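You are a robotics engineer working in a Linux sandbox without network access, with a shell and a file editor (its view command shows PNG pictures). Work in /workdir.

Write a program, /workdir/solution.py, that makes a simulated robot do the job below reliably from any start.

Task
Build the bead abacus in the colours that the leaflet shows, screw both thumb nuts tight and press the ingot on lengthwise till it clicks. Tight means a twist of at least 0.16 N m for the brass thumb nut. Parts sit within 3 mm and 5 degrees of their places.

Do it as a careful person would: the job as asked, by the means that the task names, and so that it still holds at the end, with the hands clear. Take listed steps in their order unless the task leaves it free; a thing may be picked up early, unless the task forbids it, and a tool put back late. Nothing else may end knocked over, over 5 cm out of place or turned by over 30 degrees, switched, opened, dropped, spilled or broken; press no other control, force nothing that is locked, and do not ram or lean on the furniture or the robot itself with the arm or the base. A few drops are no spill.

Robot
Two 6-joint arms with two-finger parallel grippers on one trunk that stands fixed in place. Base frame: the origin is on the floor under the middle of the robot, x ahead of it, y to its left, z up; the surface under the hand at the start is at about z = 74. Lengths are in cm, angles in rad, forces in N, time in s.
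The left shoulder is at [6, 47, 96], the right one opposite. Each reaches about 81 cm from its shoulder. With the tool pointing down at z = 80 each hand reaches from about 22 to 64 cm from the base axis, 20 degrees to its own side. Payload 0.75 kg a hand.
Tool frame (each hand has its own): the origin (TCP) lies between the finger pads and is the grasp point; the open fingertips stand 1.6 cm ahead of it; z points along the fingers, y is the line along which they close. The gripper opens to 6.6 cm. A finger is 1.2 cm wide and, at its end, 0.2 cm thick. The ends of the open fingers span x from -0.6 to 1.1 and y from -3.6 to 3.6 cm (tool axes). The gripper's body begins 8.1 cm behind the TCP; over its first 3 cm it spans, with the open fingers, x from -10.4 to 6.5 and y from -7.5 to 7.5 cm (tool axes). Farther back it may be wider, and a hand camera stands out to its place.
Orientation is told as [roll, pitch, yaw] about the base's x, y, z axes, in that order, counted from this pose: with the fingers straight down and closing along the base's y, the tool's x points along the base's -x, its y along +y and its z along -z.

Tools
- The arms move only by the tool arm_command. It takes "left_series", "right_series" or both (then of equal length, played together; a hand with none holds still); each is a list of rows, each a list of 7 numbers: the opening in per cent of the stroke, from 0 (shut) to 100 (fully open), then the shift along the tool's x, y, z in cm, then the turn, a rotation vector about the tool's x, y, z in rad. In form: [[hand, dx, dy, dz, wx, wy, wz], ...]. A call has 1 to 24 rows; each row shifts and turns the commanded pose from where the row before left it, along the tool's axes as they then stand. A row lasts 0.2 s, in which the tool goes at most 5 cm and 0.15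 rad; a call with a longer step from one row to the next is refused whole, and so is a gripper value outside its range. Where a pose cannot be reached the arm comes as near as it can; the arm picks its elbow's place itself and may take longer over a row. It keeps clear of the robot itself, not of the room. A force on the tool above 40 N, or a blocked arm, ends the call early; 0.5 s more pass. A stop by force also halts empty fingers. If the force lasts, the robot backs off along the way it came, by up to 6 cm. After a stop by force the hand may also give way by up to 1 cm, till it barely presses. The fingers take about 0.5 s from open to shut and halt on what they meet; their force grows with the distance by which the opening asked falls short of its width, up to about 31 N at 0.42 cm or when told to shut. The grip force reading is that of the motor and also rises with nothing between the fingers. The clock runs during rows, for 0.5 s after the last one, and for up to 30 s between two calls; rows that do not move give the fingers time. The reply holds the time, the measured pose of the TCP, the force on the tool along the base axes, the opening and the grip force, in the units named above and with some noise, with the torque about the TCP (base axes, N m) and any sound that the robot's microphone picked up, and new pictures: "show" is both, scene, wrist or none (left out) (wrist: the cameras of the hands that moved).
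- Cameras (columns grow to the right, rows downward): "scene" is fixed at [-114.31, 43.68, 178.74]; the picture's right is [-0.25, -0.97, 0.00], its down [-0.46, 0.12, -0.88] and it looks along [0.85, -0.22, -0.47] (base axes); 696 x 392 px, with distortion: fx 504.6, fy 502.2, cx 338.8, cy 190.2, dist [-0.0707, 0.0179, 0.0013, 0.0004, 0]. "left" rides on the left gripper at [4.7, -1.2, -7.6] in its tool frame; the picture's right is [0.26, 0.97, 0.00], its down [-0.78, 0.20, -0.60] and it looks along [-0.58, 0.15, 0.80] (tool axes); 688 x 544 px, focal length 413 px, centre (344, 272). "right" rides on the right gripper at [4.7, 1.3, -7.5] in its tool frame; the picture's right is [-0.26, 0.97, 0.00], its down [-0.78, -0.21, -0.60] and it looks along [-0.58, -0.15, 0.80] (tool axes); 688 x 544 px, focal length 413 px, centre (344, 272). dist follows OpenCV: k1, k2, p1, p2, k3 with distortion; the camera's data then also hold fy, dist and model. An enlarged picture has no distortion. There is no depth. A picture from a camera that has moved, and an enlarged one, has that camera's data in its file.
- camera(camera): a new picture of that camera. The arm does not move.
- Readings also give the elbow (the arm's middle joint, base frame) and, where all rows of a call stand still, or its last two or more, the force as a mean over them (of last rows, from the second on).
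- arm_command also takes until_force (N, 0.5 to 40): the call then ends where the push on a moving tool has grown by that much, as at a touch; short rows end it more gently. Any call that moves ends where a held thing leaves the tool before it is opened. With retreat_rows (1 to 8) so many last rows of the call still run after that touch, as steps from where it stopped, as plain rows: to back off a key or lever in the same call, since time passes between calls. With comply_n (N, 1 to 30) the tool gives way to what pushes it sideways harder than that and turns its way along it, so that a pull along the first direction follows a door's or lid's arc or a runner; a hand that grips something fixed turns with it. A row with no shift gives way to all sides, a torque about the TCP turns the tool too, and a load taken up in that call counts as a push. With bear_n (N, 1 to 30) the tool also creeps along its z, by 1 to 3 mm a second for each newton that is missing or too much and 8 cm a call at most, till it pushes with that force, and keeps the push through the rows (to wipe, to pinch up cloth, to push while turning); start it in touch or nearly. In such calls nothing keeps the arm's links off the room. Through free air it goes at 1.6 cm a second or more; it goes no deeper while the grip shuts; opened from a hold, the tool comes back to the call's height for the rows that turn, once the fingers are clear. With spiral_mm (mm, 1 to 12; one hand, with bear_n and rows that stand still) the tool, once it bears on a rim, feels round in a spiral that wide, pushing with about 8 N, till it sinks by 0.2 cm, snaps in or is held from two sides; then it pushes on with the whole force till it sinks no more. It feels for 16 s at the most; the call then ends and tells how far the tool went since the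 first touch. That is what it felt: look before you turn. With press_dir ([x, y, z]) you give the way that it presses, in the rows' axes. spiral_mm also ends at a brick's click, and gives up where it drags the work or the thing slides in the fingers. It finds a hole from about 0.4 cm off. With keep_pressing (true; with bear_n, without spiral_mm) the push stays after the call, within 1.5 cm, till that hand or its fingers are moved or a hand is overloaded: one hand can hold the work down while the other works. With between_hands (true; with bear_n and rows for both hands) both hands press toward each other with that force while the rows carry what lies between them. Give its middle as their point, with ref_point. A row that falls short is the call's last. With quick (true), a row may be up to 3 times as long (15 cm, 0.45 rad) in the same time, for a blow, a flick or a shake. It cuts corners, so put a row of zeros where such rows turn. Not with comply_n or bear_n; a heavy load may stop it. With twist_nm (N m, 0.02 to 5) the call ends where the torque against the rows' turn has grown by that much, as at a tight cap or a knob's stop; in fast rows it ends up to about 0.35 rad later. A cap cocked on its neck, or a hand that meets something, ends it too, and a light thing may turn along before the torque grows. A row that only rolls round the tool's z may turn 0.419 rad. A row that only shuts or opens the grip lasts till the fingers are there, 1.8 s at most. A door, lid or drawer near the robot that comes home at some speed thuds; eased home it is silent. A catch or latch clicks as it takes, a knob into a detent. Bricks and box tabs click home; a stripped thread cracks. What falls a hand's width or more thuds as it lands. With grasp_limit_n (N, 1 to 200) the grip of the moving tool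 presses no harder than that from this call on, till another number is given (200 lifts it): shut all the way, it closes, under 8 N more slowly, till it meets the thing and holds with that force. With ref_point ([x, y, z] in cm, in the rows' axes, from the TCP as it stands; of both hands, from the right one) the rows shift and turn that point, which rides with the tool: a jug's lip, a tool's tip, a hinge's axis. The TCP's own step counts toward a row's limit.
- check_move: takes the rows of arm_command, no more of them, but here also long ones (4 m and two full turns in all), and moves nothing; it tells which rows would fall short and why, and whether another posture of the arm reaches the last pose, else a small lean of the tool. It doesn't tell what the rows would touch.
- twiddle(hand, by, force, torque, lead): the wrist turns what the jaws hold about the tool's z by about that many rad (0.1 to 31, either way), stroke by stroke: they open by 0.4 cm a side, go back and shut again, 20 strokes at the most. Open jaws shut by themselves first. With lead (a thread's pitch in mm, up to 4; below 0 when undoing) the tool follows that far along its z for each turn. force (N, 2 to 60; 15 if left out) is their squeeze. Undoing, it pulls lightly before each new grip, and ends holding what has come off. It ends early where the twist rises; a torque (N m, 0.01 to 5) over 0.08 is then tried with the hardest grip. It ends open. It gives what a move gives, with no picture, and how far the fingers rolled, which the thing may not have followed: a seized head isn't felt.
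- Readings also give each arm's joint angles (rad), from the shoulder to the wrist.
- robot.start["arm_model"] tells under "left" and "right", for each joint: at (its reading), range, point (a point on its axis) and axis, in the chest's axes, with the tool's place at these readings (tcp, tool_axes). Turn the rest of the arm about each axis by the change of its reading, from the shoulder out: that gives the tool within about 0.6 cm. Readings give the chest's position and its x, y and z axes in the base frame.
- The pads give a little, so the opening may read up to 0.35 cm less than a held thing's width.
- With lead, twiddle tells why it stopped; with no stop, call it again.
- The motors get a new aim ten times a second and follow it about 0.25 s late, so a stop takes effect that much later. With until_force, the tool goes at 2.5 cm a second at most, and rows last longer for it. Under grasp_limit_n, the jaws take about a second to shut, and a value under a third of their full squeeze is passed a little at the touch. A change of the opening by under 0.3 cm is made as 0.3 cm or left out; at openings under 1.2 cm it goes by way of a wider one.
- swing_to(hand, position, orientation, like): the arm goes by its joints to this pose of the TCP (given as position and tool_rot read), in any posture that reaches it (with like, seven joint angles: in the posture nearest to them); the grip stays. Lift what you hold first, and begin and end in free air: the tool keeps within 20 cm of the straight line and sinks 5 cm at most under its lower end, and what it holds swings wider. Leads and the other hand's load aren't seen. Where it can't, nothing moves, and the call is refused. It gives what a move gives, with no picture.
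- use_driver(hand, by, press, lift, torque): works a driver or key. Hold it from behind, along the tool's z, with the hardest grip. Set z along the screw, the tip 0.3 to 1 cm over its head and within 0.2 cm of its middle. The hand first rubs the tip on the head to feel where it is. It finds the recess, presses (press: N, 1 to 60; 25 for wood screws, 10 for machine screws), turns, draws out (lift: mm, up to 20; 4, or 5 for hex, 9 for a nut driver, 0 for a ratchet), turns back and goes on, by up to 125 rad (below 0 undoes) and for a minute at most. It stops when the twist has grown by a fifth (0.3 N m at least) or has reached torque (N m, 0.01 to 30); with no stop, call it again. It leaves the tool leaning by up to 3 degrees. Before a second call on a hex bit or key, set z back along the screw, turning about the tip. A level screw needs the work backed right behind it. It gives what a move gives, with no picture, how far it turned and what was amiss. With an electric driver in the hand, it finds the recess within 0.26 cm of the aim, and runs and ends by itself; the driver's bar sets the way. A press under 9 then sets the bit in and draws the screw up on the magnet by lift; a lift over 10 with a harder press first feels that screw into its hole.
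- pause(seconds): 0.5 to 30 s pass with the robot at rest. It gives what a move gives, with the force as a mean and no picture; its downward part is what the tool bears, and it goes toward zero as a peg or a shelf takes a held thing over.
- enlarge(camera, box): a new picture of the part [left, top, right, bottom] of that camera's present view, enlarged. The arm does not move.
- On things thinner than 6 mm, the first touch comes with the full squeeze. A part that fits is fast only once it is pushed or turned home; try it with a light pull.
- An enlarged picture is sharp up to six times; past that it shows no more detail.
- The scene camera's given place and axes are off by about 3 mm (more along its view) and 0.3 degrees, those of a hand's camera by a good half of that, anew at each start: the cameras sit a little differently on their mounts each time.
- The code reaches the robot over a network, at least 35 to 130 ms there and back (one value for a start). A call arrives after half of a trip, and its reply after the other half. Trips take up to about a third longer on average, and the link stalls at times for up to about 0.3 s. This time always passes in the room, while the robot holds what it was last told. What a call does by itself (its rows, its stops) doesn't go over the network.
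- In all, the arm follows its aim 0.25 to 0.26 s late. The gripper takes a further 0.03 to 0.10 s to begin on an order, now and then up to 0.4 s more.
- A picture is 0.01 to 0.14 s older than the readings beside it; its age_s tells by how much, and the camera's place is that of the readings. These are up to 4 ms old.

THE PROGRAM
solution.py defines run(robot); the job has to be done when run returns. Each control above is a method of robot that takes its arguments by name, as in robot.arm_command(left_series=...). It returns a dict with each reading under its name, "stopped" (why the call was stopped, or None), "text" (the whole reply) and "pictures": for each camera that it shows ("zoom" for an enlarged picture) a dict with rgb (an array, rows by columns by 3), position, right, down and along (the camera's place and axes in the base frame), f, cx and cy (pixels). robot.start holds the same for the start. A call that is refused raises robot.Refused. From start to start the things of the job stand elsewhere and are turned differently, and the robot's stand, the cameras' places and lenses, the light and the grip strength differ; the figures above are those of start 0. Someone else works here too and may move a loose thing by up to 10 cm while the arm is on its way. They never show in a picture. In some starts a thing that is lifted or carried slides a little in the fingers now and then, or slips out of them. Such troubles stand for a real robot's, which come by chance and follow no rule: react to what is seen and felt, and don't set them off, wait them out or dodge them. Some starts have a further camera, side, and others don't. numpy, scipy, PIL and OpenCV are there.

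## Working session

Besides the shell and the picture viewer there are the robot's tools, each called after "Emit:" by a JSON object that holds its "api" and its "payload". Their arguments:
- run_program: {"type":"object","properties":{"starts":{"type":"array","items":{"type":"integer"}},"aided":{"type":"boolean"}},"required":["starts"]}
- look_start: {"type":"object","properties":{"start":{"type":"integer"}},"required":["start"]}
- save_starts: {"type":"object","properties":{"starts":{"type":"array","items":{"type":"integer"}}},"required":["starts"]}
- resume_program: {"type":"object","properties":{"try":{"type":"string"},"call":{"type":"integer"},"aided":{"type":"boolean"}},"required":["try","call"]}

Start 0 reads:
time_s: 0.0
left_position: [41.7, 30.72, 103.3]
left_tool_rot: [0.007, 0.019, -0.002]
left_wrist_force: [0.1, -0.1, 0.3]
left_moment: [0.02, 0.03, 0.02]
left_gripper_width: 6.59
left_grasp_force: 0.1
left_joint angles: [0.428, 0.127, 0.0, 1.501, 0.002, 1.534, 0.424]
left_elbow: [14.78, 43.01, 124.99]
right_position: [28.43, -4.68, 105.0]
right_tool_rot: [-0.019, 0.011, 0.007]
right_wrist_force: [0.4, 0.4, -0.8]
right_moment: [-0.02, -0.02, -0.02]
right_gripper_width: 6.59
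right_grasp_force: 0.1
right_joint angles: [1.084, 0.464, 0.0, 0.948, 0.0, 1.754, 1.075]
right_elbow: [14.79, -30.39, 120.22]
chest position: [0.0, 0.01, 96.0]
chest axes: [[1.0, -0.0002, 0.0], [0.0002, 1.0, 0.0], [0.0, 0.0, 1.0]]
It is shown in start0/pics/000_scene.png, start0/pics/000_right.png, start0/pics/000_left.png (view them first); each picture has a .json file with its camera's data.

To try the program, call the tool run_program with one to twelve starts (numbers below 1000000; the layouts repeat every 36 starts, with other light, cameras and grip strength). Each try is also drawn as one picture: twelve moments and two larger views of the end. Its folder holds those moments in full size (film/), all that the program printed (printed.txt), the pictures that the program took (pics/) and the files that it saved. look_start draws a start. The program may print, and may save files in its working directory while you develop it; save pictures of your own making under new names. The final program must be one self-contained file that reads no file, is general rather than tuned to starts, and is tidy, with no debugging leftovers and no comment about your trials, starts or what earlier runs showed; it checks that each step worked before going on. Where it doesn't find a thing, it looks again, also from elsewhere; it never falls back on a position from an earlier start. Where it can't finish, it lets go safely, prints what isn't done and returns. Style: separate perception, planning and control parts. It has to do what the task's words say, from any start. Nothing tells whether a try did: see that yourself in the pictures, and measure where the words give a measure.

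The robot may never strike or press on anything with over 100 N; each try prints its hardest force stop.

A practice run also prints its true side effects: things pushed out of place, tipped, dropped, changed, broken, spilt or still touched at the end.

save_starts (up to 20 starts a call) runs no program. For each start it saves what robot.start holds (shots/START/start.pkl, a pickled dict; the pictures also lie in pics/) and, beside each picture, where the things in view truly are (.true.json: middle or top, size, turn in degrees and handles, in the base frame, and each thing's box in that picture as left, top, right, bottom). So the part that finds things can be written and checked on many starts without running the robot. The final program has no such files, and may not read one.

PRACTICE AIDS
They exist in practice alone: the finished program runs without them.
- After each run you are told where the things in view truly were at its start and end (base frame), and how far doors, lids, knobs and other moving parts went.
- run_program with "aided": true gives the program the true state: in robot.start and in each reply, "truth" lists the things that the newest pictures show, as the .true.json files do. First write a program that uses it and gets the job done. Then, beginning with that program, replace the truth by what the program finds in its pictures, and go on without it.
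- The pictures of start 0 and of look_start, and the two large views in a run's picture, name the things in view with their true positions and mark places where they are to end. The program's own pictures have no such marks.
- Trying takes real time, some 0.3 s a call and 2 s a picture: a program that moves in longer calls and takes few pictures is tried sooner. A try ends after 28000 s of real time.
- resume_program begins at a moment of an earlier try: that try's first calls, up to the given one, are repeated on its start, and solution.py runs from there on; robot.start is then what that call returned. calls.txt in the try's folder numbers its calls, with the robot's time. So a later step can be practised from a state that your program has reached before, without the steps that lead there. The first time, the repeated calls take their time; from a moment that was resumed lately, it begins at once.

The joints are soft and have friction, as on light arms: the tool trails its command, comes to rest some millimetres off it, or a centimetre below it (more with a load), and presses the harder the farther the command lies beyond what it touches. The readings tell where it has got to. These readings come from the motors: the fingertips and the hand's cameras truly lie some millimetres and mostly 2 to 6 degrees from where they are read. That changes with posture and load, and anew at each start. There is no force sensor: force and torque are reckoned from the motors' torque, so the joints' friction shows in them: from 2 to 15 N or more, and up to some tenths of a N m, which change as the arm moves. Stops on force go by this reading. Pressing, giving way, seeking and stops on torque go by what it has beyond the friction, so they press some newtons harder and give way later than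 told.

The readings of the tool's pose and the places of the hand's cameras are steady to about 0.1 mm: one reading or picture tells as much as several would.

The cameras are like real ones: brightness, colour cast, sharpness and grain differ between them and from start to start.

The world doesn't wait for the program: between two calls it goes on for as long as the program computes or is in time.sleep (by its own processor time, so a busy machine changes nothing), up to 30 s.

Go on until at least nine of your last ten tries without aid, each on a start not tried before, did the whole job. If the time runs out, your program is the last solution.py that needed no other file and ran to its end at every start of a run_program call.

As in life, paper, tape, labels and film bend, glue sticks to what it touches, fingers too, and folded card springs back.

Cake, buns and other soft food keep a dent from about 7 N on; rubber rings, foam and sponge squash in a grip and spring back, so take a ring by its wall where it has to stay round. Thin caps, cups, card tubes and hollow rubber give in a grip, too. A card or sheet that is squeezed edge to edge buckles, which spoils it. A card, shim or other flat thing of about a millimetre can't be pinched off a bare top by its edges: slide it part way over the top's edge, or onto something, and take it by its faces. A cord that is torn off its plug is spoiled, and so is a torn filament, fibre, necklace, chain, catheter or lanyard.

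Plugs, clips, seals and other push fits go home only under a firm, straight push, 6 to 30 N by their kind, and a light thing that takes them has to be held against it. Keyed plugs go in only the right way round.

```bash
cd /workdir; ls -laR . | head -50; cat start0/pics/*.json; nproc; free -g; python3 -V; pip list 2>/dev/null
```

```text
.:
total 16
drwxr-xr-x  4 agent agent 4096 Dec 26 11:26 .
drwxr-xr-x 22 root  root  4096 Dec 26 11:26 ..
drwxr-xr-x  2 agent agent 4096 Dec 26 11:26 pics
drwxr-xr-x  3 agent agent 4096 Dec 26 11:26 start0

./pics:
total 8
drwxr-xr-x 2 agent agent 4096 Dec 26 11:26 .
drwxr-xr-x 4 agent agent 4096 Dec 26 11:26 ..

./start0:
total 12
drwxr-xr-x 3 agent agent 4096 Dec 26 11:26 .
drwxr-xr-x 4 agent agent 4096 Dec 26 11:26 ..
drwxr-xr-x 2 agent agent 4096 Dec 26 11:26 pics

./start0/pics:
total 1384
drwxr-xr-x 2 agent agent   4096 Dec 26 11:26 .
drwxr-xr-x 3 agent agent   4096 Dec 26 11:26 ..
-rw-r--r-- 1 agent agent    193 Jan  1  1970 000_left.json
-rw-r--r-- 1 agent agent 510004 Jan  1  1970 000_left.png
-rw-r--r-- 1 agent agent    197 Jan  1  1970 000_right.json
-rw-r--r-- 1 agent agent 469394 Jan  1  1970 000_right.png
-rw-r--r-- 1 agent agent    277 Jan  1  1970 000_scene.json
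-rw-r--r-- 1 agent agent 410395 Jan  1  1970 000_scene.png
{"position": [37.08, 29.34, 111.03], "right": [-0.255, 0.9669, 0.012], "down": [0.7875, 0.2005, 0.5828], "along": [0.5611, 0.158, -0.8125], "f": 413.4, "cx": 344.0, "cy": 272.0, "age_s": 0.093}{"position": [23.73, -3.34, 112.48], "right": [0.2486, 0.9684, -0.0226], "down": [0.7835, -0.1872, 0.5925], "along": [0.5695, -0.165, -0.8052], "f": 413.4, "cx": 344.0, "cy": 272.0, "age_s": 0.069}{"position": [-114.31, 43.68, 178.74], "right": [-0.2541, -0.9672, 0.0], "down": [-0.4583, 0.1204, -0.8806], "along": [0.8517, -0.2238, -0.4739], "f": 504.6, "cx": 338.8, "cy": 190.2, "fy": 502.2, "dist": [-0.0707, 0.0179, 0.0013, 0.0004, 0], "model": "radial", "age_s": 0.076}2
               total        used        free      shared  buff/cache   available
Mem:               3           0           3           0           0           3
Swap:              0           0           0
Python 3.13.15
```

View /workdir/start0/pics/000_scene.png

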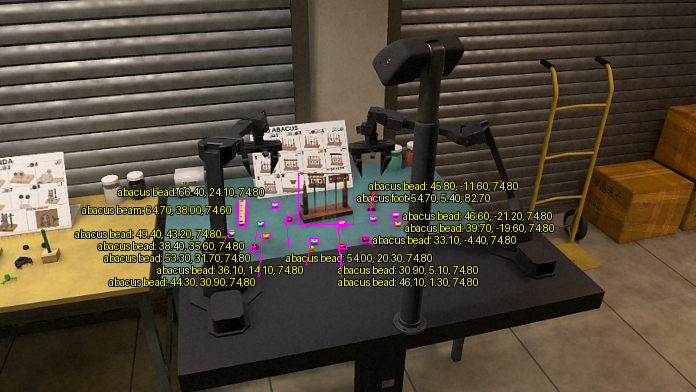

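View /workdir/start0/pics/000_right.png

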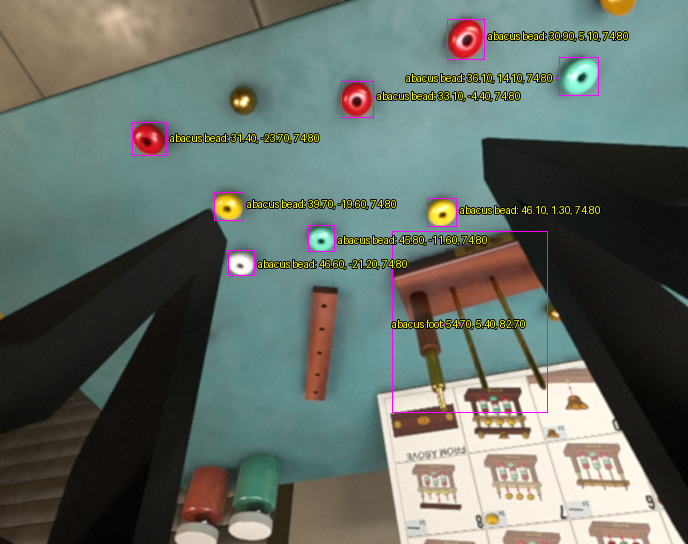

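View /workdir/start0/pics/000_left.png

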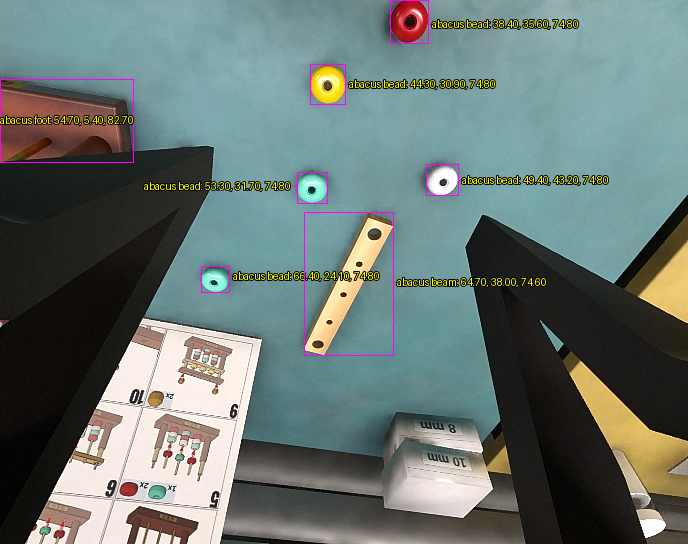

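Emit:
{"api": "save_starts", "payload": {"starts": [0,1,2,3,4,5,6,7,8,9,10,11,12,13,14,15,16,17,18,19]}}

```text
shots/0: start.pkl, pics/000_scene.true.json, pics/000_right.true.json, pics/000_left.true.json
shots/1: start.pkl, pics/000_scene.true.json, pics/000_right.true.json, pics/000_left.true.json, pics/000_side.true.json
shots/2: start.pkl, pics/000_scene.true.json, pics/000_right.true.json, pics/000_left.true.json
shots/3: start.pkl, pics/000_scene.true.json, pics/000_right.true.json, pics/000_left.true.json
shots/4: start.pkl, pics/000_scene.true.json, pics/000_right.true.json, pics/000_left.true.json, pics/000_side.true.json
shots/5: start.pkl, pics/000_scene.true.json, pics/000_right.true.json, pics/000_left.true.json
shots/6: start.pkl, pics/000_scene.true.json, pics/000_right.true.json, pics/000_left.true.json, pics/000_side.true.json
shots/7: start.pkl, pics/000_scene.true.json, pics/000_right.true.json, pics/000_left.true.json
shots/8: start.pkl, pics/000_scene.true.json, pics/000_right.true.json, pics/000_left.true.json, pics/000_side.true.json
shots/9: start.pkl, pics/000_scene.true.json, pics/000_right.true.json, pics/000_left.true.json
shots/10: start.pkl, pics/000_scene.true.json, pics/000_right.true.json, pics/000_left.true.json, pics/000_side.true.json
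shots/11: start.pkl, pics/000_scene.true.json, pics/000_right.true.json, pics/000_left.true.json
shots/12: start.pkl, pics/000_scene.true.json, pics/000_right.true.json, pics/000_left.true.json, pics/000_side.true.json
shots/13: start.pkl, pics/000_scene.true.json, pics/000_right.true.json, pics/000_left.true.json, pics/000_side.true.json
shots/14: start.pkl, pics/000_scene.true.json, pics/000_right.true.json, pics/000_left.true.json, pics/000_side.true.json
shots/15: start.pkl, pics/000_scene.true.json, pics/000_right.true.json, pics/000_left.true.json, pics/000_side.true.json
shots/16: start.pkl, pics/000_scene.true.json, pics/000_right.true.json, pics/000_left.true.json
shots/17: start.pkl, pics/000_scene.true.json, pics/000_right.true.json, pics/000_left.true.json, pics/000_side.true.json
shots/18: start.pkl, pics/000_scene.true.json, pics/000_right.true.json, pics/000_left.true.json, pics/000_side.true.json
shots/19: start.pkl, pics/000_scene.true.json, pics/000_right.true.json, pics/000_left.true.json
```

Emit:
{"api": "look_start", "payload": {"start": 1}}

```text
time_s: 0.0
left_position: [45.57, 34.54, 102.37]
left_tool_rot: [0.009, 0.021, -0.004]
left_wrist_force: [0.7, 0.4, -0.5]
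left_moment: [-0.05, 0.0, 0.03]
left_gripper_width: 6.59
left_grasp_force: 0.0
left_joint angles: [0.305, 0.208, 0.0, 1.424, -0.002, 1.534, 0.302]
left_elbow: [17.41, 43.4, 124.1]
right_position: [28.11, -6.48, 104.22]
right_tool_rot: [-0.019, 0.01, 0.004]
right_wrist_force: [0.1, 0.3, -0.6]
right_moment: [0.0, 0.03, 0.0]
right_gripper_width: 6.59
right_grasp_force: 0.1
right_joint angles: [1.07, 0.382, 0.0, 1.103, 0.002, 1.679, 1.065]
right_elbow: [14.02, -32.3, 121.61]
chest position: [0.0, -0.0, 96.0]
chest axes: [[1.0, -0.0002, 0.0], [0.0002, 1.0, 0.0], [0.0, 0.0, 1.0]]
pictures: runs/002_start1/pics/000_scene.png, runs/002_start1/pics/000_right.png, runs/002_start1/pics/000_left.png, runs/002_start1/pics/000_side.png
```

View /workdir/runs/002_start1/pics/000_side.png

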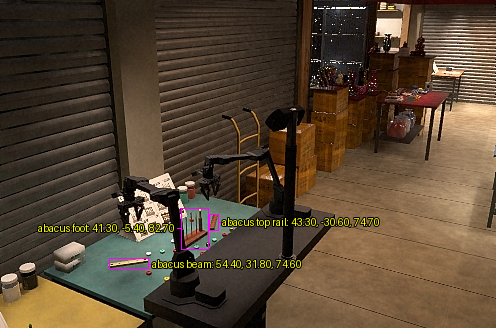

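View /workdir/shots/0/pics/000_scene.png

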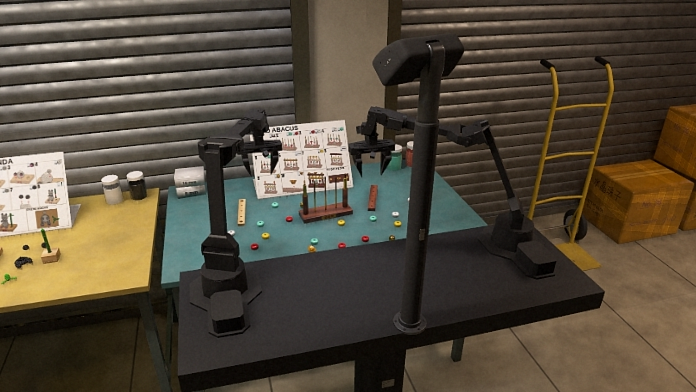

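Emit:
{"api": "save_starts", "payload": {"starts": [20,21,22,23,24,25,26,27,28,29,30,31,32,33,34,35]}}

```text
shots/20: start.pkl, pics/000_scene.true.json, pics/000_right.true.json, pics/000_left.true.json, pics/000_side.true.json
shots/21: start.pkl, pics/000_scene.true.json, pics/000_right.true.json, pics/000_left.true.json
shots/22: start.pkl, pics/000_scene.true.json, pics/000_right.true.json, pics/000_left.true.json
shots/23: start.pkl, pics/000_scene.true.json, pics/000_right.true.json, pics/000_left.true.json, pics/000_side.true.json
shots/24: start.pkl, pics/000_scene.true.json, pics/000_right.true.json, pics/000_left.true.json
shots/25: start.pkl, pics/000_scene.true.json, pics/000_right.true.json, pics/000_left.true.json
shots/26: start.pkl, pics/000_scene.true.json, pics/000_right.true.json, pics/000_left.true.json
shots/27: start.pkl, pics/000_scene.true.json, pics/000_right.true.json, pics/000_left.true.json, pics/000_side.true.json
shots/28: start.pkl, pics/000_scene.true.json, pics/000_right.true.json, pics/000_left.true.json, pics/000_side.true.json
shots/29: start.pkl, pics/000_scene.true.json, pics/000_right.true.json, pics/000_left.true.json
shots/30: start.pkl, pics/000_scene.true.json, pics/000_right.true.json, pics/000_left.true.json
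shots/31: start.pkl, pics/000_scene.true.json, pics/000_right.true.json, pics/000_left.true.json, pics/000_side.true.json
shots/32: start.pkl, pics/000_scene.true.json, pics/000_right.true.json, pics/000_left.true.json, pics/000_side.true.json
shots/33: start.pkl, pics/000_scene.true.json, pics/000_right.true.json, pics/000_left.true.json
shots/34: start.pkl, pics/000_scene.true.json, pics/000_right.true.json, pics/000_left.true.json
shots/35: start.pkl, pics/000_scene.true.json, pics/000_right.true.json, pics/000_left.true.json, pics/000_side.true.json
```

```bash
cd /workdir; mkdir -p tmp; cat > tmp/mont.py <<'E'
import cv2,numpy as np,sys
def mont(files,out,cols=3,w=None):
    ims=[cv2.imread(f) if isinstance(f,str) else f for f in files]
    if w: ims=[cv2.resize(i,(w,int(i.shape[0]*w/i.shape[1])),interpolation=cv2.INTER_AREA if w<i.shape[1] else cv2.INTER_CUBIC) for i in ims]
    H=max(i.shape[0] for i in ims);W=max(i.shape[1] for i in ims)
    rows=(len(ims)+cols-1)//cols
    M=np.zeros((rows*H,cols*W,3),np.uint8)
    for k,i in enumerate(ims):
        r,c=divmod(k,cols);M[r*H:r*H+i.shape[0],c*W:c*W+i.shape[1]]=i
    cv2.imwrite(out,M)
if __name__=='__main__':
    mont(sys.argv[4:],sys.argv[1],int(sys.argv[2]),int(sys.argv[3]) or None)
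E
python3 tmp/mont.py tmp/m1.png 3 0 shots/{1,2,3}/pics/000_{scene,left,right}.png
python3 - <<'E'
import json,glob
for s in range(20):
    T={}
    for f in sorted(glob.glob(f'shots/{s}/pics/*.true.json')):
        for t in json.load(open(f))['things']:
            T[(t['name'],tuple(t['centre']))]=t
    print(s, len([1 for k in T if 'bead' in k[0]]), [(t['name'],t['centre'],t['size'],t['yaw']) for k,t in T.items() if 'bead' not in k[0]])
E
```

```text
0 14 [('abacus foot', [54.7, 5.4, 82.7], [20.5, 7.5, 17.4], -84.0), ('abacus beam', [64.7, 38.0, 74.6], [19.6, 2.7, 1.2], 174.0)]
1 13 [('abacus foot', [41.3, -5.4, 82.7], [20.5, 7.5, 17.4], -92.0), ('abacus beam', [54.4, 31.8, 74.6], [19.6, 2.7, 1.2], 47.0), ('abacus top rail', [43.3, -30.6, 74.7], [20.5, 3.0, 1.4], 118.0)]
2 12 [('abacus foot', [44.3, 8.6, 82.7], [20.5, 7.5, 17.4], -91.0), ('abacus beam', [47.7, 32.7, 74.6], [19.6, 2.7, 1.2], -88.0), ('abacus top rail', [44.0, -25.1, 74.7], [20.5, 3.0, 1.4], 178.0), ('brass thumb nut', [37.0, 36.4, 75.1], [2.4, 2.4, 2.2], -134.0)]
3 13 [('abacus foot', [38.3, 5.0, 82.7], [20.5, 7.5, 17.4], 96.0), ('abacus beam', [54.6, 42.7, 74.6], [19.6, 2.7, 1.2], -163.0), ('abacus top rail', [28.4, -10.2, 74.7], [20.5, 3.0, 1.4], -89.0)]
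4 15 [('abacus foot', [46.4, -4.2, 82.7], [20.5, 7.5, 17.4], -95.0)]
5 15 [('abacus foot', [52.5, -3.3, 82.7], [20.5, 7.5, 17.4], -176.0)]
6 15 [('abacus foot', [45.8, -7.8, 82.7], [20.5, 7.5, 17.4], -90.0)]
7 15 [('abacus foot', [53.0, -15.7, 82.7], [20.5, 7.5, 17.4], -85.0)]
8 15 [('abacus foot', [45.2, 3.5, 82.7], [20.5, 7.5, 17.4], -91.0)]
9 15 [('abacus foot', [52.5, -2.6, 82.7], [20.5, 7.5, 17.4], -21.0)]
10 15 [('abacus foot', [41.0, 2.0, 82.7], [20.5, 7.5, 17.4], -90.0)]
11 14 [('abacus foot', [43.9, 24.2, 82.7], [20.5, 7.5, 17.4], -83.0), ('abacus beam', [50.6, 41.9, 74.6], [19.6, 2.7, 1.2], -25.0)]
12 15 [('abacus foot', [52.0, -4.7, 82.7], [20.5, 7.5, 17.4], 2.0)]
13 15 [('abacus foot', [38.5, 11.2, 82.7], [20.5, 7.5, 17.4], -2.0)]
14 7 [('abacus foot', [41.4, 6.4, 82.7], [20.5, 7.5, 17.4], -88.0), ('abacus beam', [57.2, 30.3, 74.6], [19.6, 2.7, 1.2], -101.0), ('abacus top rail', [28.4, -30.2, 74.7], [20.5, 3.0, 1.4], 17.0), ('brass thumb nut', [49.9, -8.3, 75.1], [2.4, 2.4, 2.2], 148.0), ('leaflet', [71.0, -4.5, 87.3], [42.0, 19.3, 26.5], -91.0)]
15 15 [('abacus foot', [41.0, 12.0, 82.7], [20.5, 7.5, 17.4], -90.0)]
16 15 [('abacus foot', [46.0, 2.0, 82.7], [20.5, 7.5, 17.4], -90.0)]
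17 15 [('abacus foot', [46.0, 2.0, 82.7], [20.5, 7.5, 17.4], -90.0)]
18 14 [('abacus foot', [40.2, -19.5, 82.7], [20.5, 7.5, 17.4], 50.0), ('abacus beam', [53.9, 18.6, 74.6], [19.6, 2.7, 1.2], -2.0)]
19 15 [('abacus foot', [43.0, -5.0, 82.7], [20.5, 7.5, 17.4], -83.0)]
```

View /workdir/tmp/m1.png

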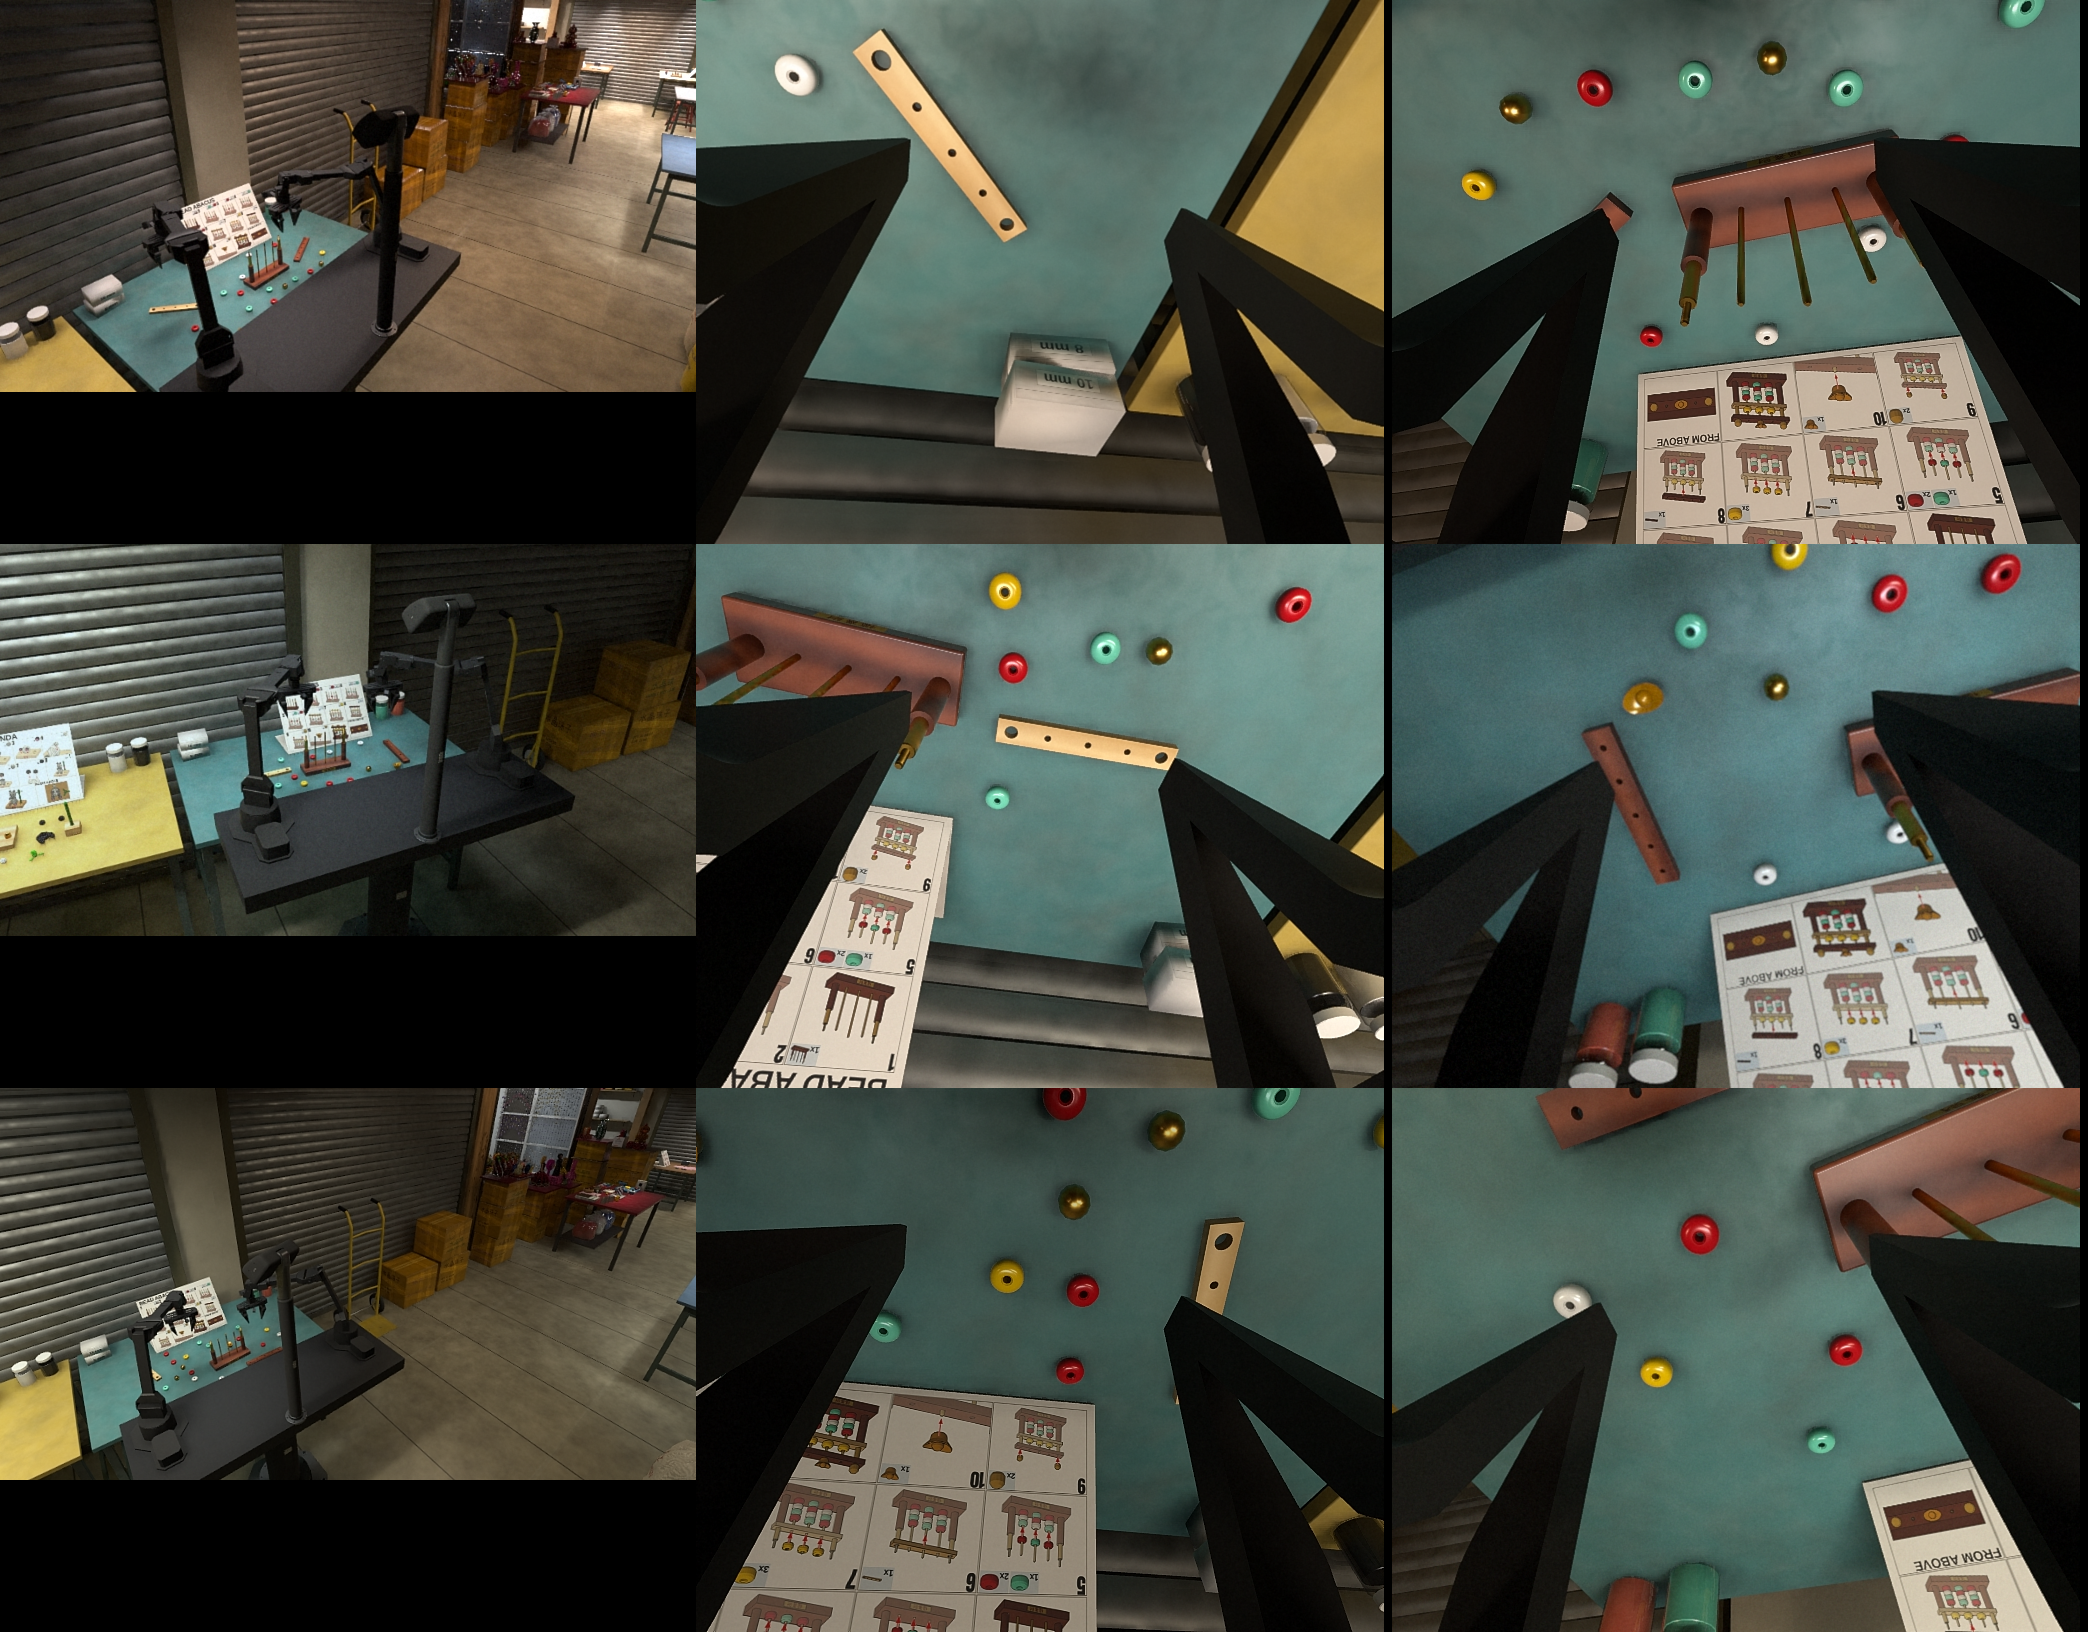

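```bash
cd /workdir; cat > solution.py <<'E'
import numpy as np, cv2
def save(n,p):
    cv2.imwrite(n+'.png',p['rgb'][...,::-1])
def run(robot):
    print([a for a in dir(robot) if not a.startswith('_')])
    print(robot.start.keys())
    r=robot.enlarge(camera='scene',box=[245,110,365,205]); print(r['text']); save('z_scene',r['pictures']['zoom'])
    print({k:(v if k!='rgb' else v.shape) for k,v in r['pictures']['zoom'].items()})
    r=robot.enlarge(camera='scene',box=[290,165,365,230]); save('z_foot',r['pictures']['zoom'])
    r=robot.enlarge(camera='right',box=[370,350,630,544]); save('z_right',r['pictures']['zoom'])
    print({k:(v if k!='rgb' else v.shape) for k,v in r['pictures']['zoom'].items()})
    r=robot.enlarge(camera='right',box=[390,220,560,420]); save('z_right2',r['pictures']['zoom'])
    r=robot.enlarge(camera='right',box=[213,70,273,130]); save('z_nut',r['pictures']['zoom'])
    print(r.keys()); print(r.get('truth'))
    r=robot.arm_command(right_series=[[100,0,0,0,0,-0.1,0]]*6+[[100,0,0,0,0,0,0]]*2,show='both')
    print(r['text']); print(r.keys()); print(r.get('truth'))
    r=robot.camera(camera='right'); print(r['text'])
E
python3 tmp/mont.py tmp/m1.png 4 520 shots/{4,5,6,7,8,9,10,11}/pics/000_{left,right}.png; python3 tmp/mont.py tmp/m2.png 4 0 shots/{4,5,6,7,8,9,10,11,12,13,14,15,16,17,18,19}/pics/000_scene.png
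```

```text
(no output)
```

Emit:
{"api": "run_program", "payload": {"starts": [0], "aided": true}}

```text
start 0: the program ran to its end; ended at 3 s after 7 calls; force stops 0; side effects: none; picture: runs/004_start0/film.png
truly, at the start (base frame, cm): abacus foot middle [54.7, 5.4, 82.7], turned -84.0 degrees; abacus bead middle [38.4, 35.6, 74.8], turned 176.0 degrees; abacus bead middle [66.4, 24.1, 74.8], turned 33.0 degrees; abacus bead middle [54.0, 20.3, 74.8], turned 172.0 degrees; abacus bead middle [46.6, -21.2, 74.8], turned 9.0 degrees; abacus bead middle [30.9, 5.1, 74.8], turned -126.0 degrees; abacus bead middle [36.1, 14.1, 74.8], turned -91.0 degrees; abacus bead middle [49.4, 43.2, 74.8], turned -76.0 degrees; abacus bead middle [53.3, 31.7, 74.8], turned 44.0 degrees; abacus bead middle [33.1, -4.4, 74.8], turned -127.0 degrees; abacus bead middle [45.8, -11.6, 74.8], turned -10.0 degrees; abacus bead middle [31.4, -23.7, 74.8], turned 20.0 degrees; abacus bead middle [46.1, 1.3, 74.8], turned -72.0 degrees; abacus bead middle [39.7, -19.6, 74.8], turned 80.0 degrees; abacus bead middle [44.3, 30.9, 74.8], turned 25.0 degrees; abacus beam middle [64.7, 38.0, 74.6], turned 174.0 degrees
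truly, at the end (base frame, cm): abacus foot middle [54.7, 5.4, 82.7], turned -84.0 degrees; abacus bead middle [38.4, 35.6, 74.8], turned 176.0 degrees; abacus bead middle [66.4, 24.1, 74.8], turned 33.0 degrees; abacus bead middle [54.0, 20.3, 74.8], turned 172.0 degrees; abacus bead middle [46.6, -21.2, 74.8], turned 9.0 degrees; abacus bead middle [30.9, 5.1, 74.8], turned -126.0 degrees; abacus bead middle [56.1, -31.6, 74.8], turned -112.0 degrees; abacus bead middle [36.1, 14.1, 74.8], turned -91.0 degrees; abacus bead middle [49.4, 43.2, 74.8], turned -76.0 degrees; abacus bead middle [53.3, 31.7, 74.8], turned 44.0 degrees; abacus bead middle [33.1, -4.4, 74.8], turned -127.0 degrees; abacus bead middle [45.8, -11.6, 74.8], turned -10.0 degrees; abacus bead middle [46.1, 1.3, 74.8], turned -72.0 degrees; abacus bead middle [39.7, -19.6, 74.8], turned 80.0 degrees; abacus bead middle [44.3, 30.9, 74.8], turned 25.0 degrees; abacus beam middle [64.7, 38.0, 74.6], turned 174.0 degrees
oment', 'left_gripper_width', 'left_grasp_force', 'left_joint angles', 'left_elbow', 'right_position', 'right_tool_rot', 'right_wrist_force', 'right_mean force', 'right_moment', 'right_gripper_width', 'right_grasp_force', 'right_joint angles', 'right_elbow', "right joints allow a turn about the tool's z of", 'chest position', 'chest axes', 'truth', 'pictures'])
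[{'name': 'abacus foot', 'centre': [54.7, 5.4, 82.7], 'size': [20.5, 7.5, 17.4], 'yaw': -84.0, 'tilt': 0, 'foot_top_z': [74.0, 91.4]}, {'name': 'abacus bead', 'centre': [38.4, 35.6, 74.8], 'size': [2.9, 2.9, 1.6], 'yaw': 176.0, 'tilt': 0, 'foot_top_z': [74.0, 75.6]}, {'name': 'abacus bead', 'centre': [66.4, 24.1, 74.8], 'size': [2.9, 2.9, 1.6], 'yaw': 33.0, 'tilt': 0, 'foot_top_z': [74.0, 75.6]}, {'name': 'abacus bead', 'centre': [54.0, 20.3, 74.8], 'size': [2.9, 2.9, 1.6], 'yaw': 172.0, 'tilt': 0, 'foot_top_z': [74.0, 75.6]}, {'name': 'abacus bead', 'centre': [46.6, -21.2, 74.8], 'size': [2.9, 2.9, 1.6], 'yaw': 9.0, 'tilt': 0, 'foot_top_z': [74.0, 75.6]}, {'name': 'abacus bead', 'centre': [30.9, 5.1, 74.8], 'size': [2.9, 2.9, 1.6], 'yaw': -126.0, 'tilt': 0, 'foot_top_z': [74.0, 75.6]}, {'name': 'abacus bead', 'centre': [56.1, -31.6, 74.8], 'size': [2.9, 2.9, 1.6], 'yaw': -112.0, 'tilt': 0, 'foot_top_z': [74.0, 75.6]}, {'name': 'abacus bead', 'centre': [36.1, 14.1, 74.8], 'size': [2.9, 2.9, 1.6], 'yaw': -91.0, 'tilt': 0, 'foot_top_z': [74.0, 75.6]}, {'name': 'abacus bead', 'centre': [49.4, 43.2, 74.8], 'size': [2.9, 2.9, 1.6], 'yaw': -76.0, 'tilt': 0, 'foot_top_z': [74.0, 75.6]}, {'name': 'abacus bead', 'centre': [53.3, 31.7, 74.8], 'size': [2.9, 2.9, 1.6], 'yaw': 44.0, 'tilt': 0, 'foot_top_z': [74.0, 75.6]}, {'name': 'abacus bead', 'centre': [33.1, -4.4, 74.8], 'size': [2.9, 2.9, 1.6], 'yaw': -127.0, 'tilt': 0, 'foot_top_z': [74.0, 75.6]}, {'name': 'abacus bead', 'centre': [45.8, -11.6, 74.8], 'size': [2.9, 2.9, 1.6], 'yaw': -10.0, 'tilt': 0, 'foot_top_z': [74.0, 75.6]}, {'name': 'abacus bead', 'centre': [46.1, 1.3, 74.8], 'size': [2.9, 2.9, 1.6], 'yaw': -72.0, 'tilt': 0, 'foot_top_z': [74.0, 75.6]}, {'name': 'abacus bead', 'centre': [39.7, -19.6, 74.8], 'size': [2.9, 2.9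, 1.6], 'yaw': 80.0, 'tilt': 0, 'foot_top_z': [74.0, 75.6]}, {'name': 'abacus bead', 'centre': [44.3, 30.9, 74.8], 'size': [2.9, 2.9, 1.6], 'yaw': 25.0, 'tilt': 0, 'foot_top_z': [74.0, 75.6]}, {'name': 'abacus beam', 'centre': [64.7, 38.0, 74.6], 'size': [19.6, 2.7, 1.2], 'yaw': 174.0, 'tilt': 0, 'foot_top_z': [74.0, 75.2]}]
taken
```

View /workdir/tmp/m1.png

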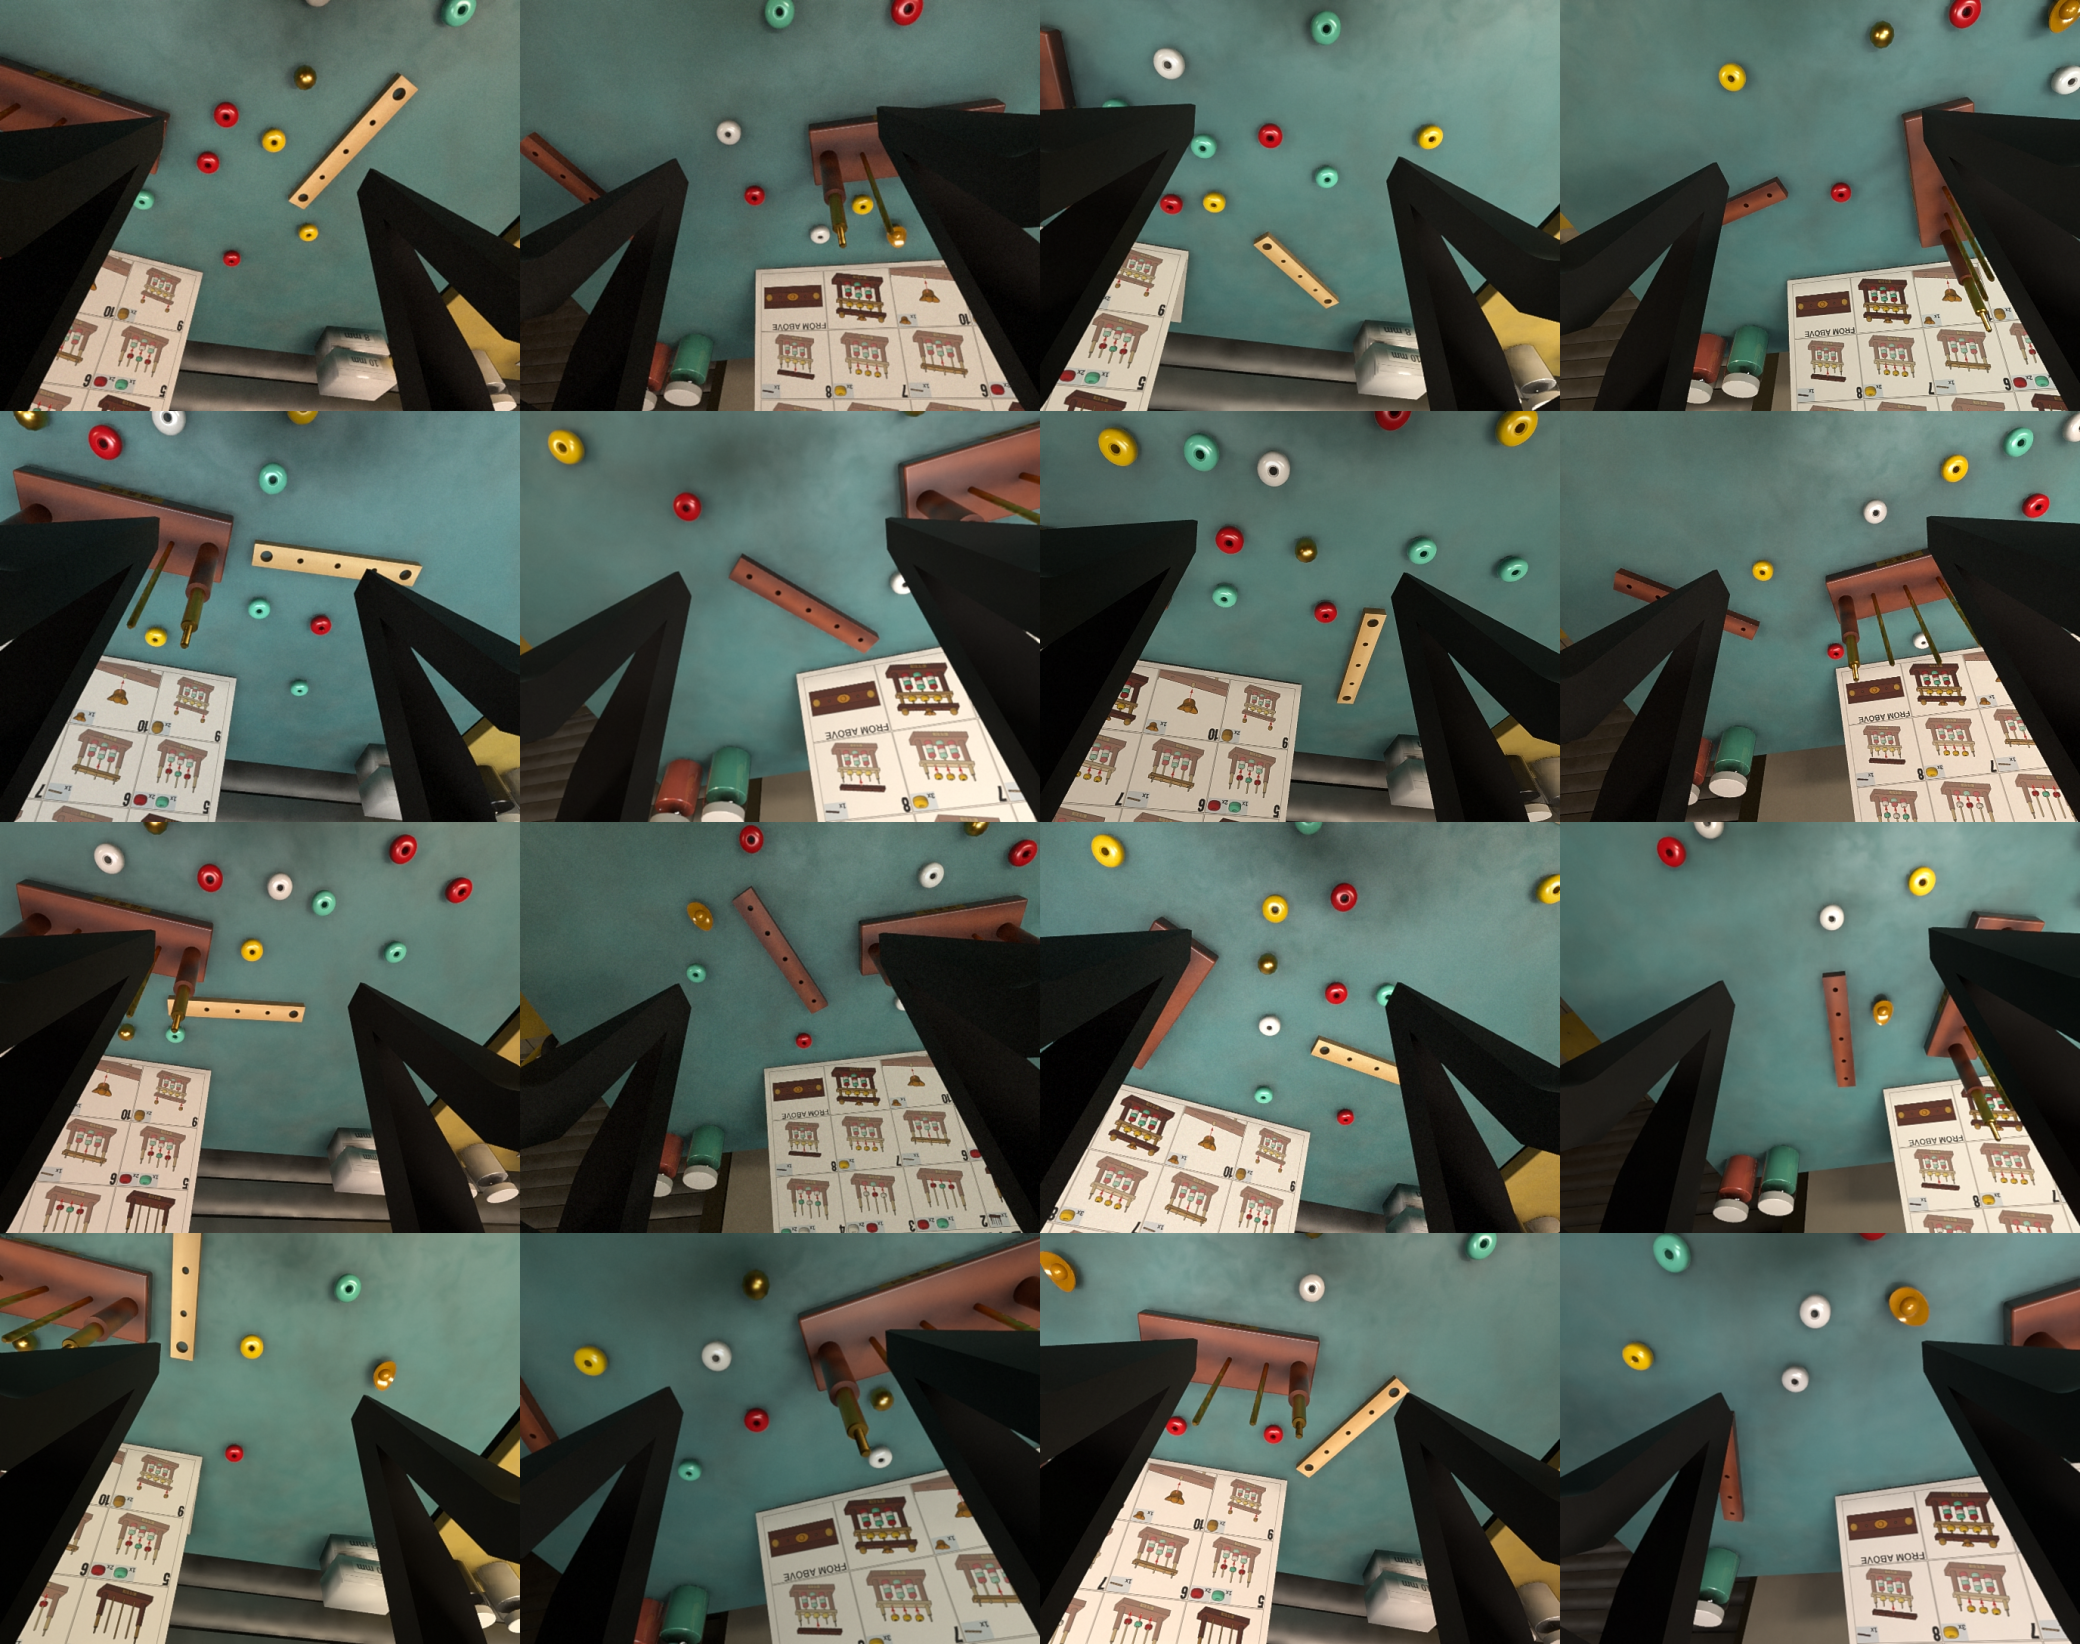

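```bash
cd /workdir; ls -R runs/004_start0; cut -c1-400 runs/004_start0/printed.txt; cat runs/004_start0/calls.txt
```

```text
runs/004_start0:
calls.txt
film
film.png
pics
printed.txt
solution.py
z_foot.png
z_nut.png
z_right.png
z_right2.png
z_scene.png

runs/004_start0/film:
00_0s.png
01_0s.png
02_0s.png
03_3s.png
04_3s.png
05_3s.png
06_3s.png
07_3s.png
08_3s.png
09_3s.png
10_3s.png
11_3s.png

runs/004_start0/pics:
000_left.json
000_left.png
000_right.json
000_right.png
000_scene.json
000_scene.png
001_zoom.json
001_zoom.png
002_zoom.json
002_zoom.png
003_zoom.json
003_zoom.png
004_zoom.json
004_zoom.png
005_zoom.json
005_zoom.png
006_right.json
006_right.png
006_scene.json
006_scene.png
007_right.json
007_right.png
['Refused', 'start']
dict_keys(['stopped', 'text', 'time_s', 'left_position', 'left_tool_rot', 'left_wrist_force', 'left_moment', 'left_gripper_width', 'left_grasp_force', 'left_joint angles', 'left_elbow', 'right_position', 'right_tool_rot', 'right_wrist_force', 'right_moment', 'right_gripper_width', 'right_grasp_force', 'right_joint angles', 'right_elbow', 'chest position', 'chest axes', 'truth', 'pictures', 'arm_mo
4.06 times; it has an f, cx and cy of its own
{'position': array([-114.31,   43.68,  178.74]), 'right': array([-0.2541, -0.9672,  0.    ]), 'down': array([-0.4583,  0.1204, -0.8806]), 'along': array([ 0.8517, -0.2238, -0.4739]), 'f': 2049.3, 'cx': 486.1, 'cy': 328.9, 'age_s': 0.089, 'rgb': (390, 696, 3)}
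{'position': array([ 23.73,  -3.34, 112.48]), 'right': array([ 0.2484,  0.9684, -0.0227]), 'down': array([ 0.7832, -0.187 ,  0.5929]), 'along': array([ 0.5699, -0.1651, -0.8049]), 'f': 1093.9, 'cx': -68.8, 'cy': -175.8, 'age_s': 0.074, 'rgb': (544, 688, 3)}
dict_keys(['stopped', 'text', '9.07 times; it has an f, cx and cy of its own', 'truth', 'pictures'])
[{'name': 'abacus foot', 'centre': [54.7, 5.4, 82.7], 'size': [20.5, 7.5, 17.4], 'yaw': -84.0, 'tilt': 0, 'foot_top_z': [74.0, 91.4]}, {'name': 'abacus bead', 'centre': [38.4, 35.6, 74.8], 'size': [2.9, 2.9, 1.6], 'yaw': 176.0, 'tilt': 0, 'foot_top_z': [74.0, 75.6]}, {'name': 'abacus bead', 'centre': [66.4, 24.1, 74.8], 'size': [2.9, 2.9, 1.6], 'yaw': 33.0, 'tilt': 0, 'foot_top_z': [74.0, 75.6]}, 
time_s: 2.7
left_position: [41.63, 30.78, 103.31]
left_tool_rot: [0.01, 0.023, -0.002]
left_wrist_force: [-2.8, 0.5, -1.6]
left_mean force: [-2.1, 1.1, -0.81]
left_moment: [-0.05, -0.05, 0.0]
left_gripper_width: 6.59
left_grasp_force: 0.0
left_joint angles: [0.428, 0.127, 0.0, 1.501, 0.0, 1.539, 0.424]
left_elbow: [14.78, 43.01, 124.99]
right_position: [28.54, -4.59, 104.51]
right_tool_rot: [-0.033, -0.588, 0.023]
right_wrist_force: [2.8, 7.3, 1.5]
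right_mean force: [2.54, 7.39, 1.87]
right_moment: [-0.08, 0.05, 0.01]
right_gripper_width: 6.59
right_grasp_force: 0.1
right_joint angles: [1.309, 0.293, 0.0, 1.339, -0.583, 1.395, 1.368]
right_elbow: [9.72, -33.08, 123.0]
right joints allow a turn about the tool's z of: [1.571, -4.363]
chest position: [0.0, 0.01, 96.0]
chest axes: [[1.0, 0.0, 0.0], [0.0, 1.0, 0.0], [0.0, 0.0, 1.0]]
dict_keys(['stopped', 'text', 'time_s', 'left_position', 'left_tool_rot', 'left_wrist_force', 'left_mean force', 'left_moment', 'left_gripper_width', 'left_grasp_force', 'left_joint angles', 'left_elbow', 'right_position', 'right_tool_rot', 'right_wrist_force', 'right_mean force', 'right_moment', 'right_gripper_width', 'right_grasp_force', 'right_joint angles', 'right_elbow', "right joints allow a
[{'name': 'abacus foot', 'centre': [54.7, 5.4, 82.7], 'size': [20.5, 7.5, 17.4], 'yaw': -84.0, 'tilt': 0, 'foot_top_z': [74.0, 91.4]}, {'name': 'abacus bead', 'centre': [38.4, 35.6, 74.8], 'size': [2.9, 2.9, 1.6], 'yaw': 176.0, 'tilt': 0, 'foot_top_z': [74.0, 75.6]}, {'name': 'abacus bead', 'centre': [66.4, 24.1, 74.8], 'size': [2.9, 2.9, 1.6], 'yaw': 33.0, 'tilt': 0, 'foot_top_z': [74.0, 75.6]}, 
taken
1 0.1 s enlarge
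2 0.2 s enlarge
3 0.3 s enlarge
4 0.4 s enlarge
5 0.5 s enlarge
6 2.7 s arm_command
7 2.8 s camera
```

```bash
cd /workdir; python3 -c "
import cv2
for n in ['z_right','pics/007_right']:
    i=cv2.imread('runs/004_start0/'+n+'.png'); cv2.imwrite('tmp/'+n.split('/')[-1]+'.png',i[::-1,::-1])
"; python3 tmp/mont.py tmp/m1.png 3 0 runs/004_start0/z_{scene,foot,nut,right2}.png tmp/z_right.png tmp/007_right.png
```

```text
(no output)
```

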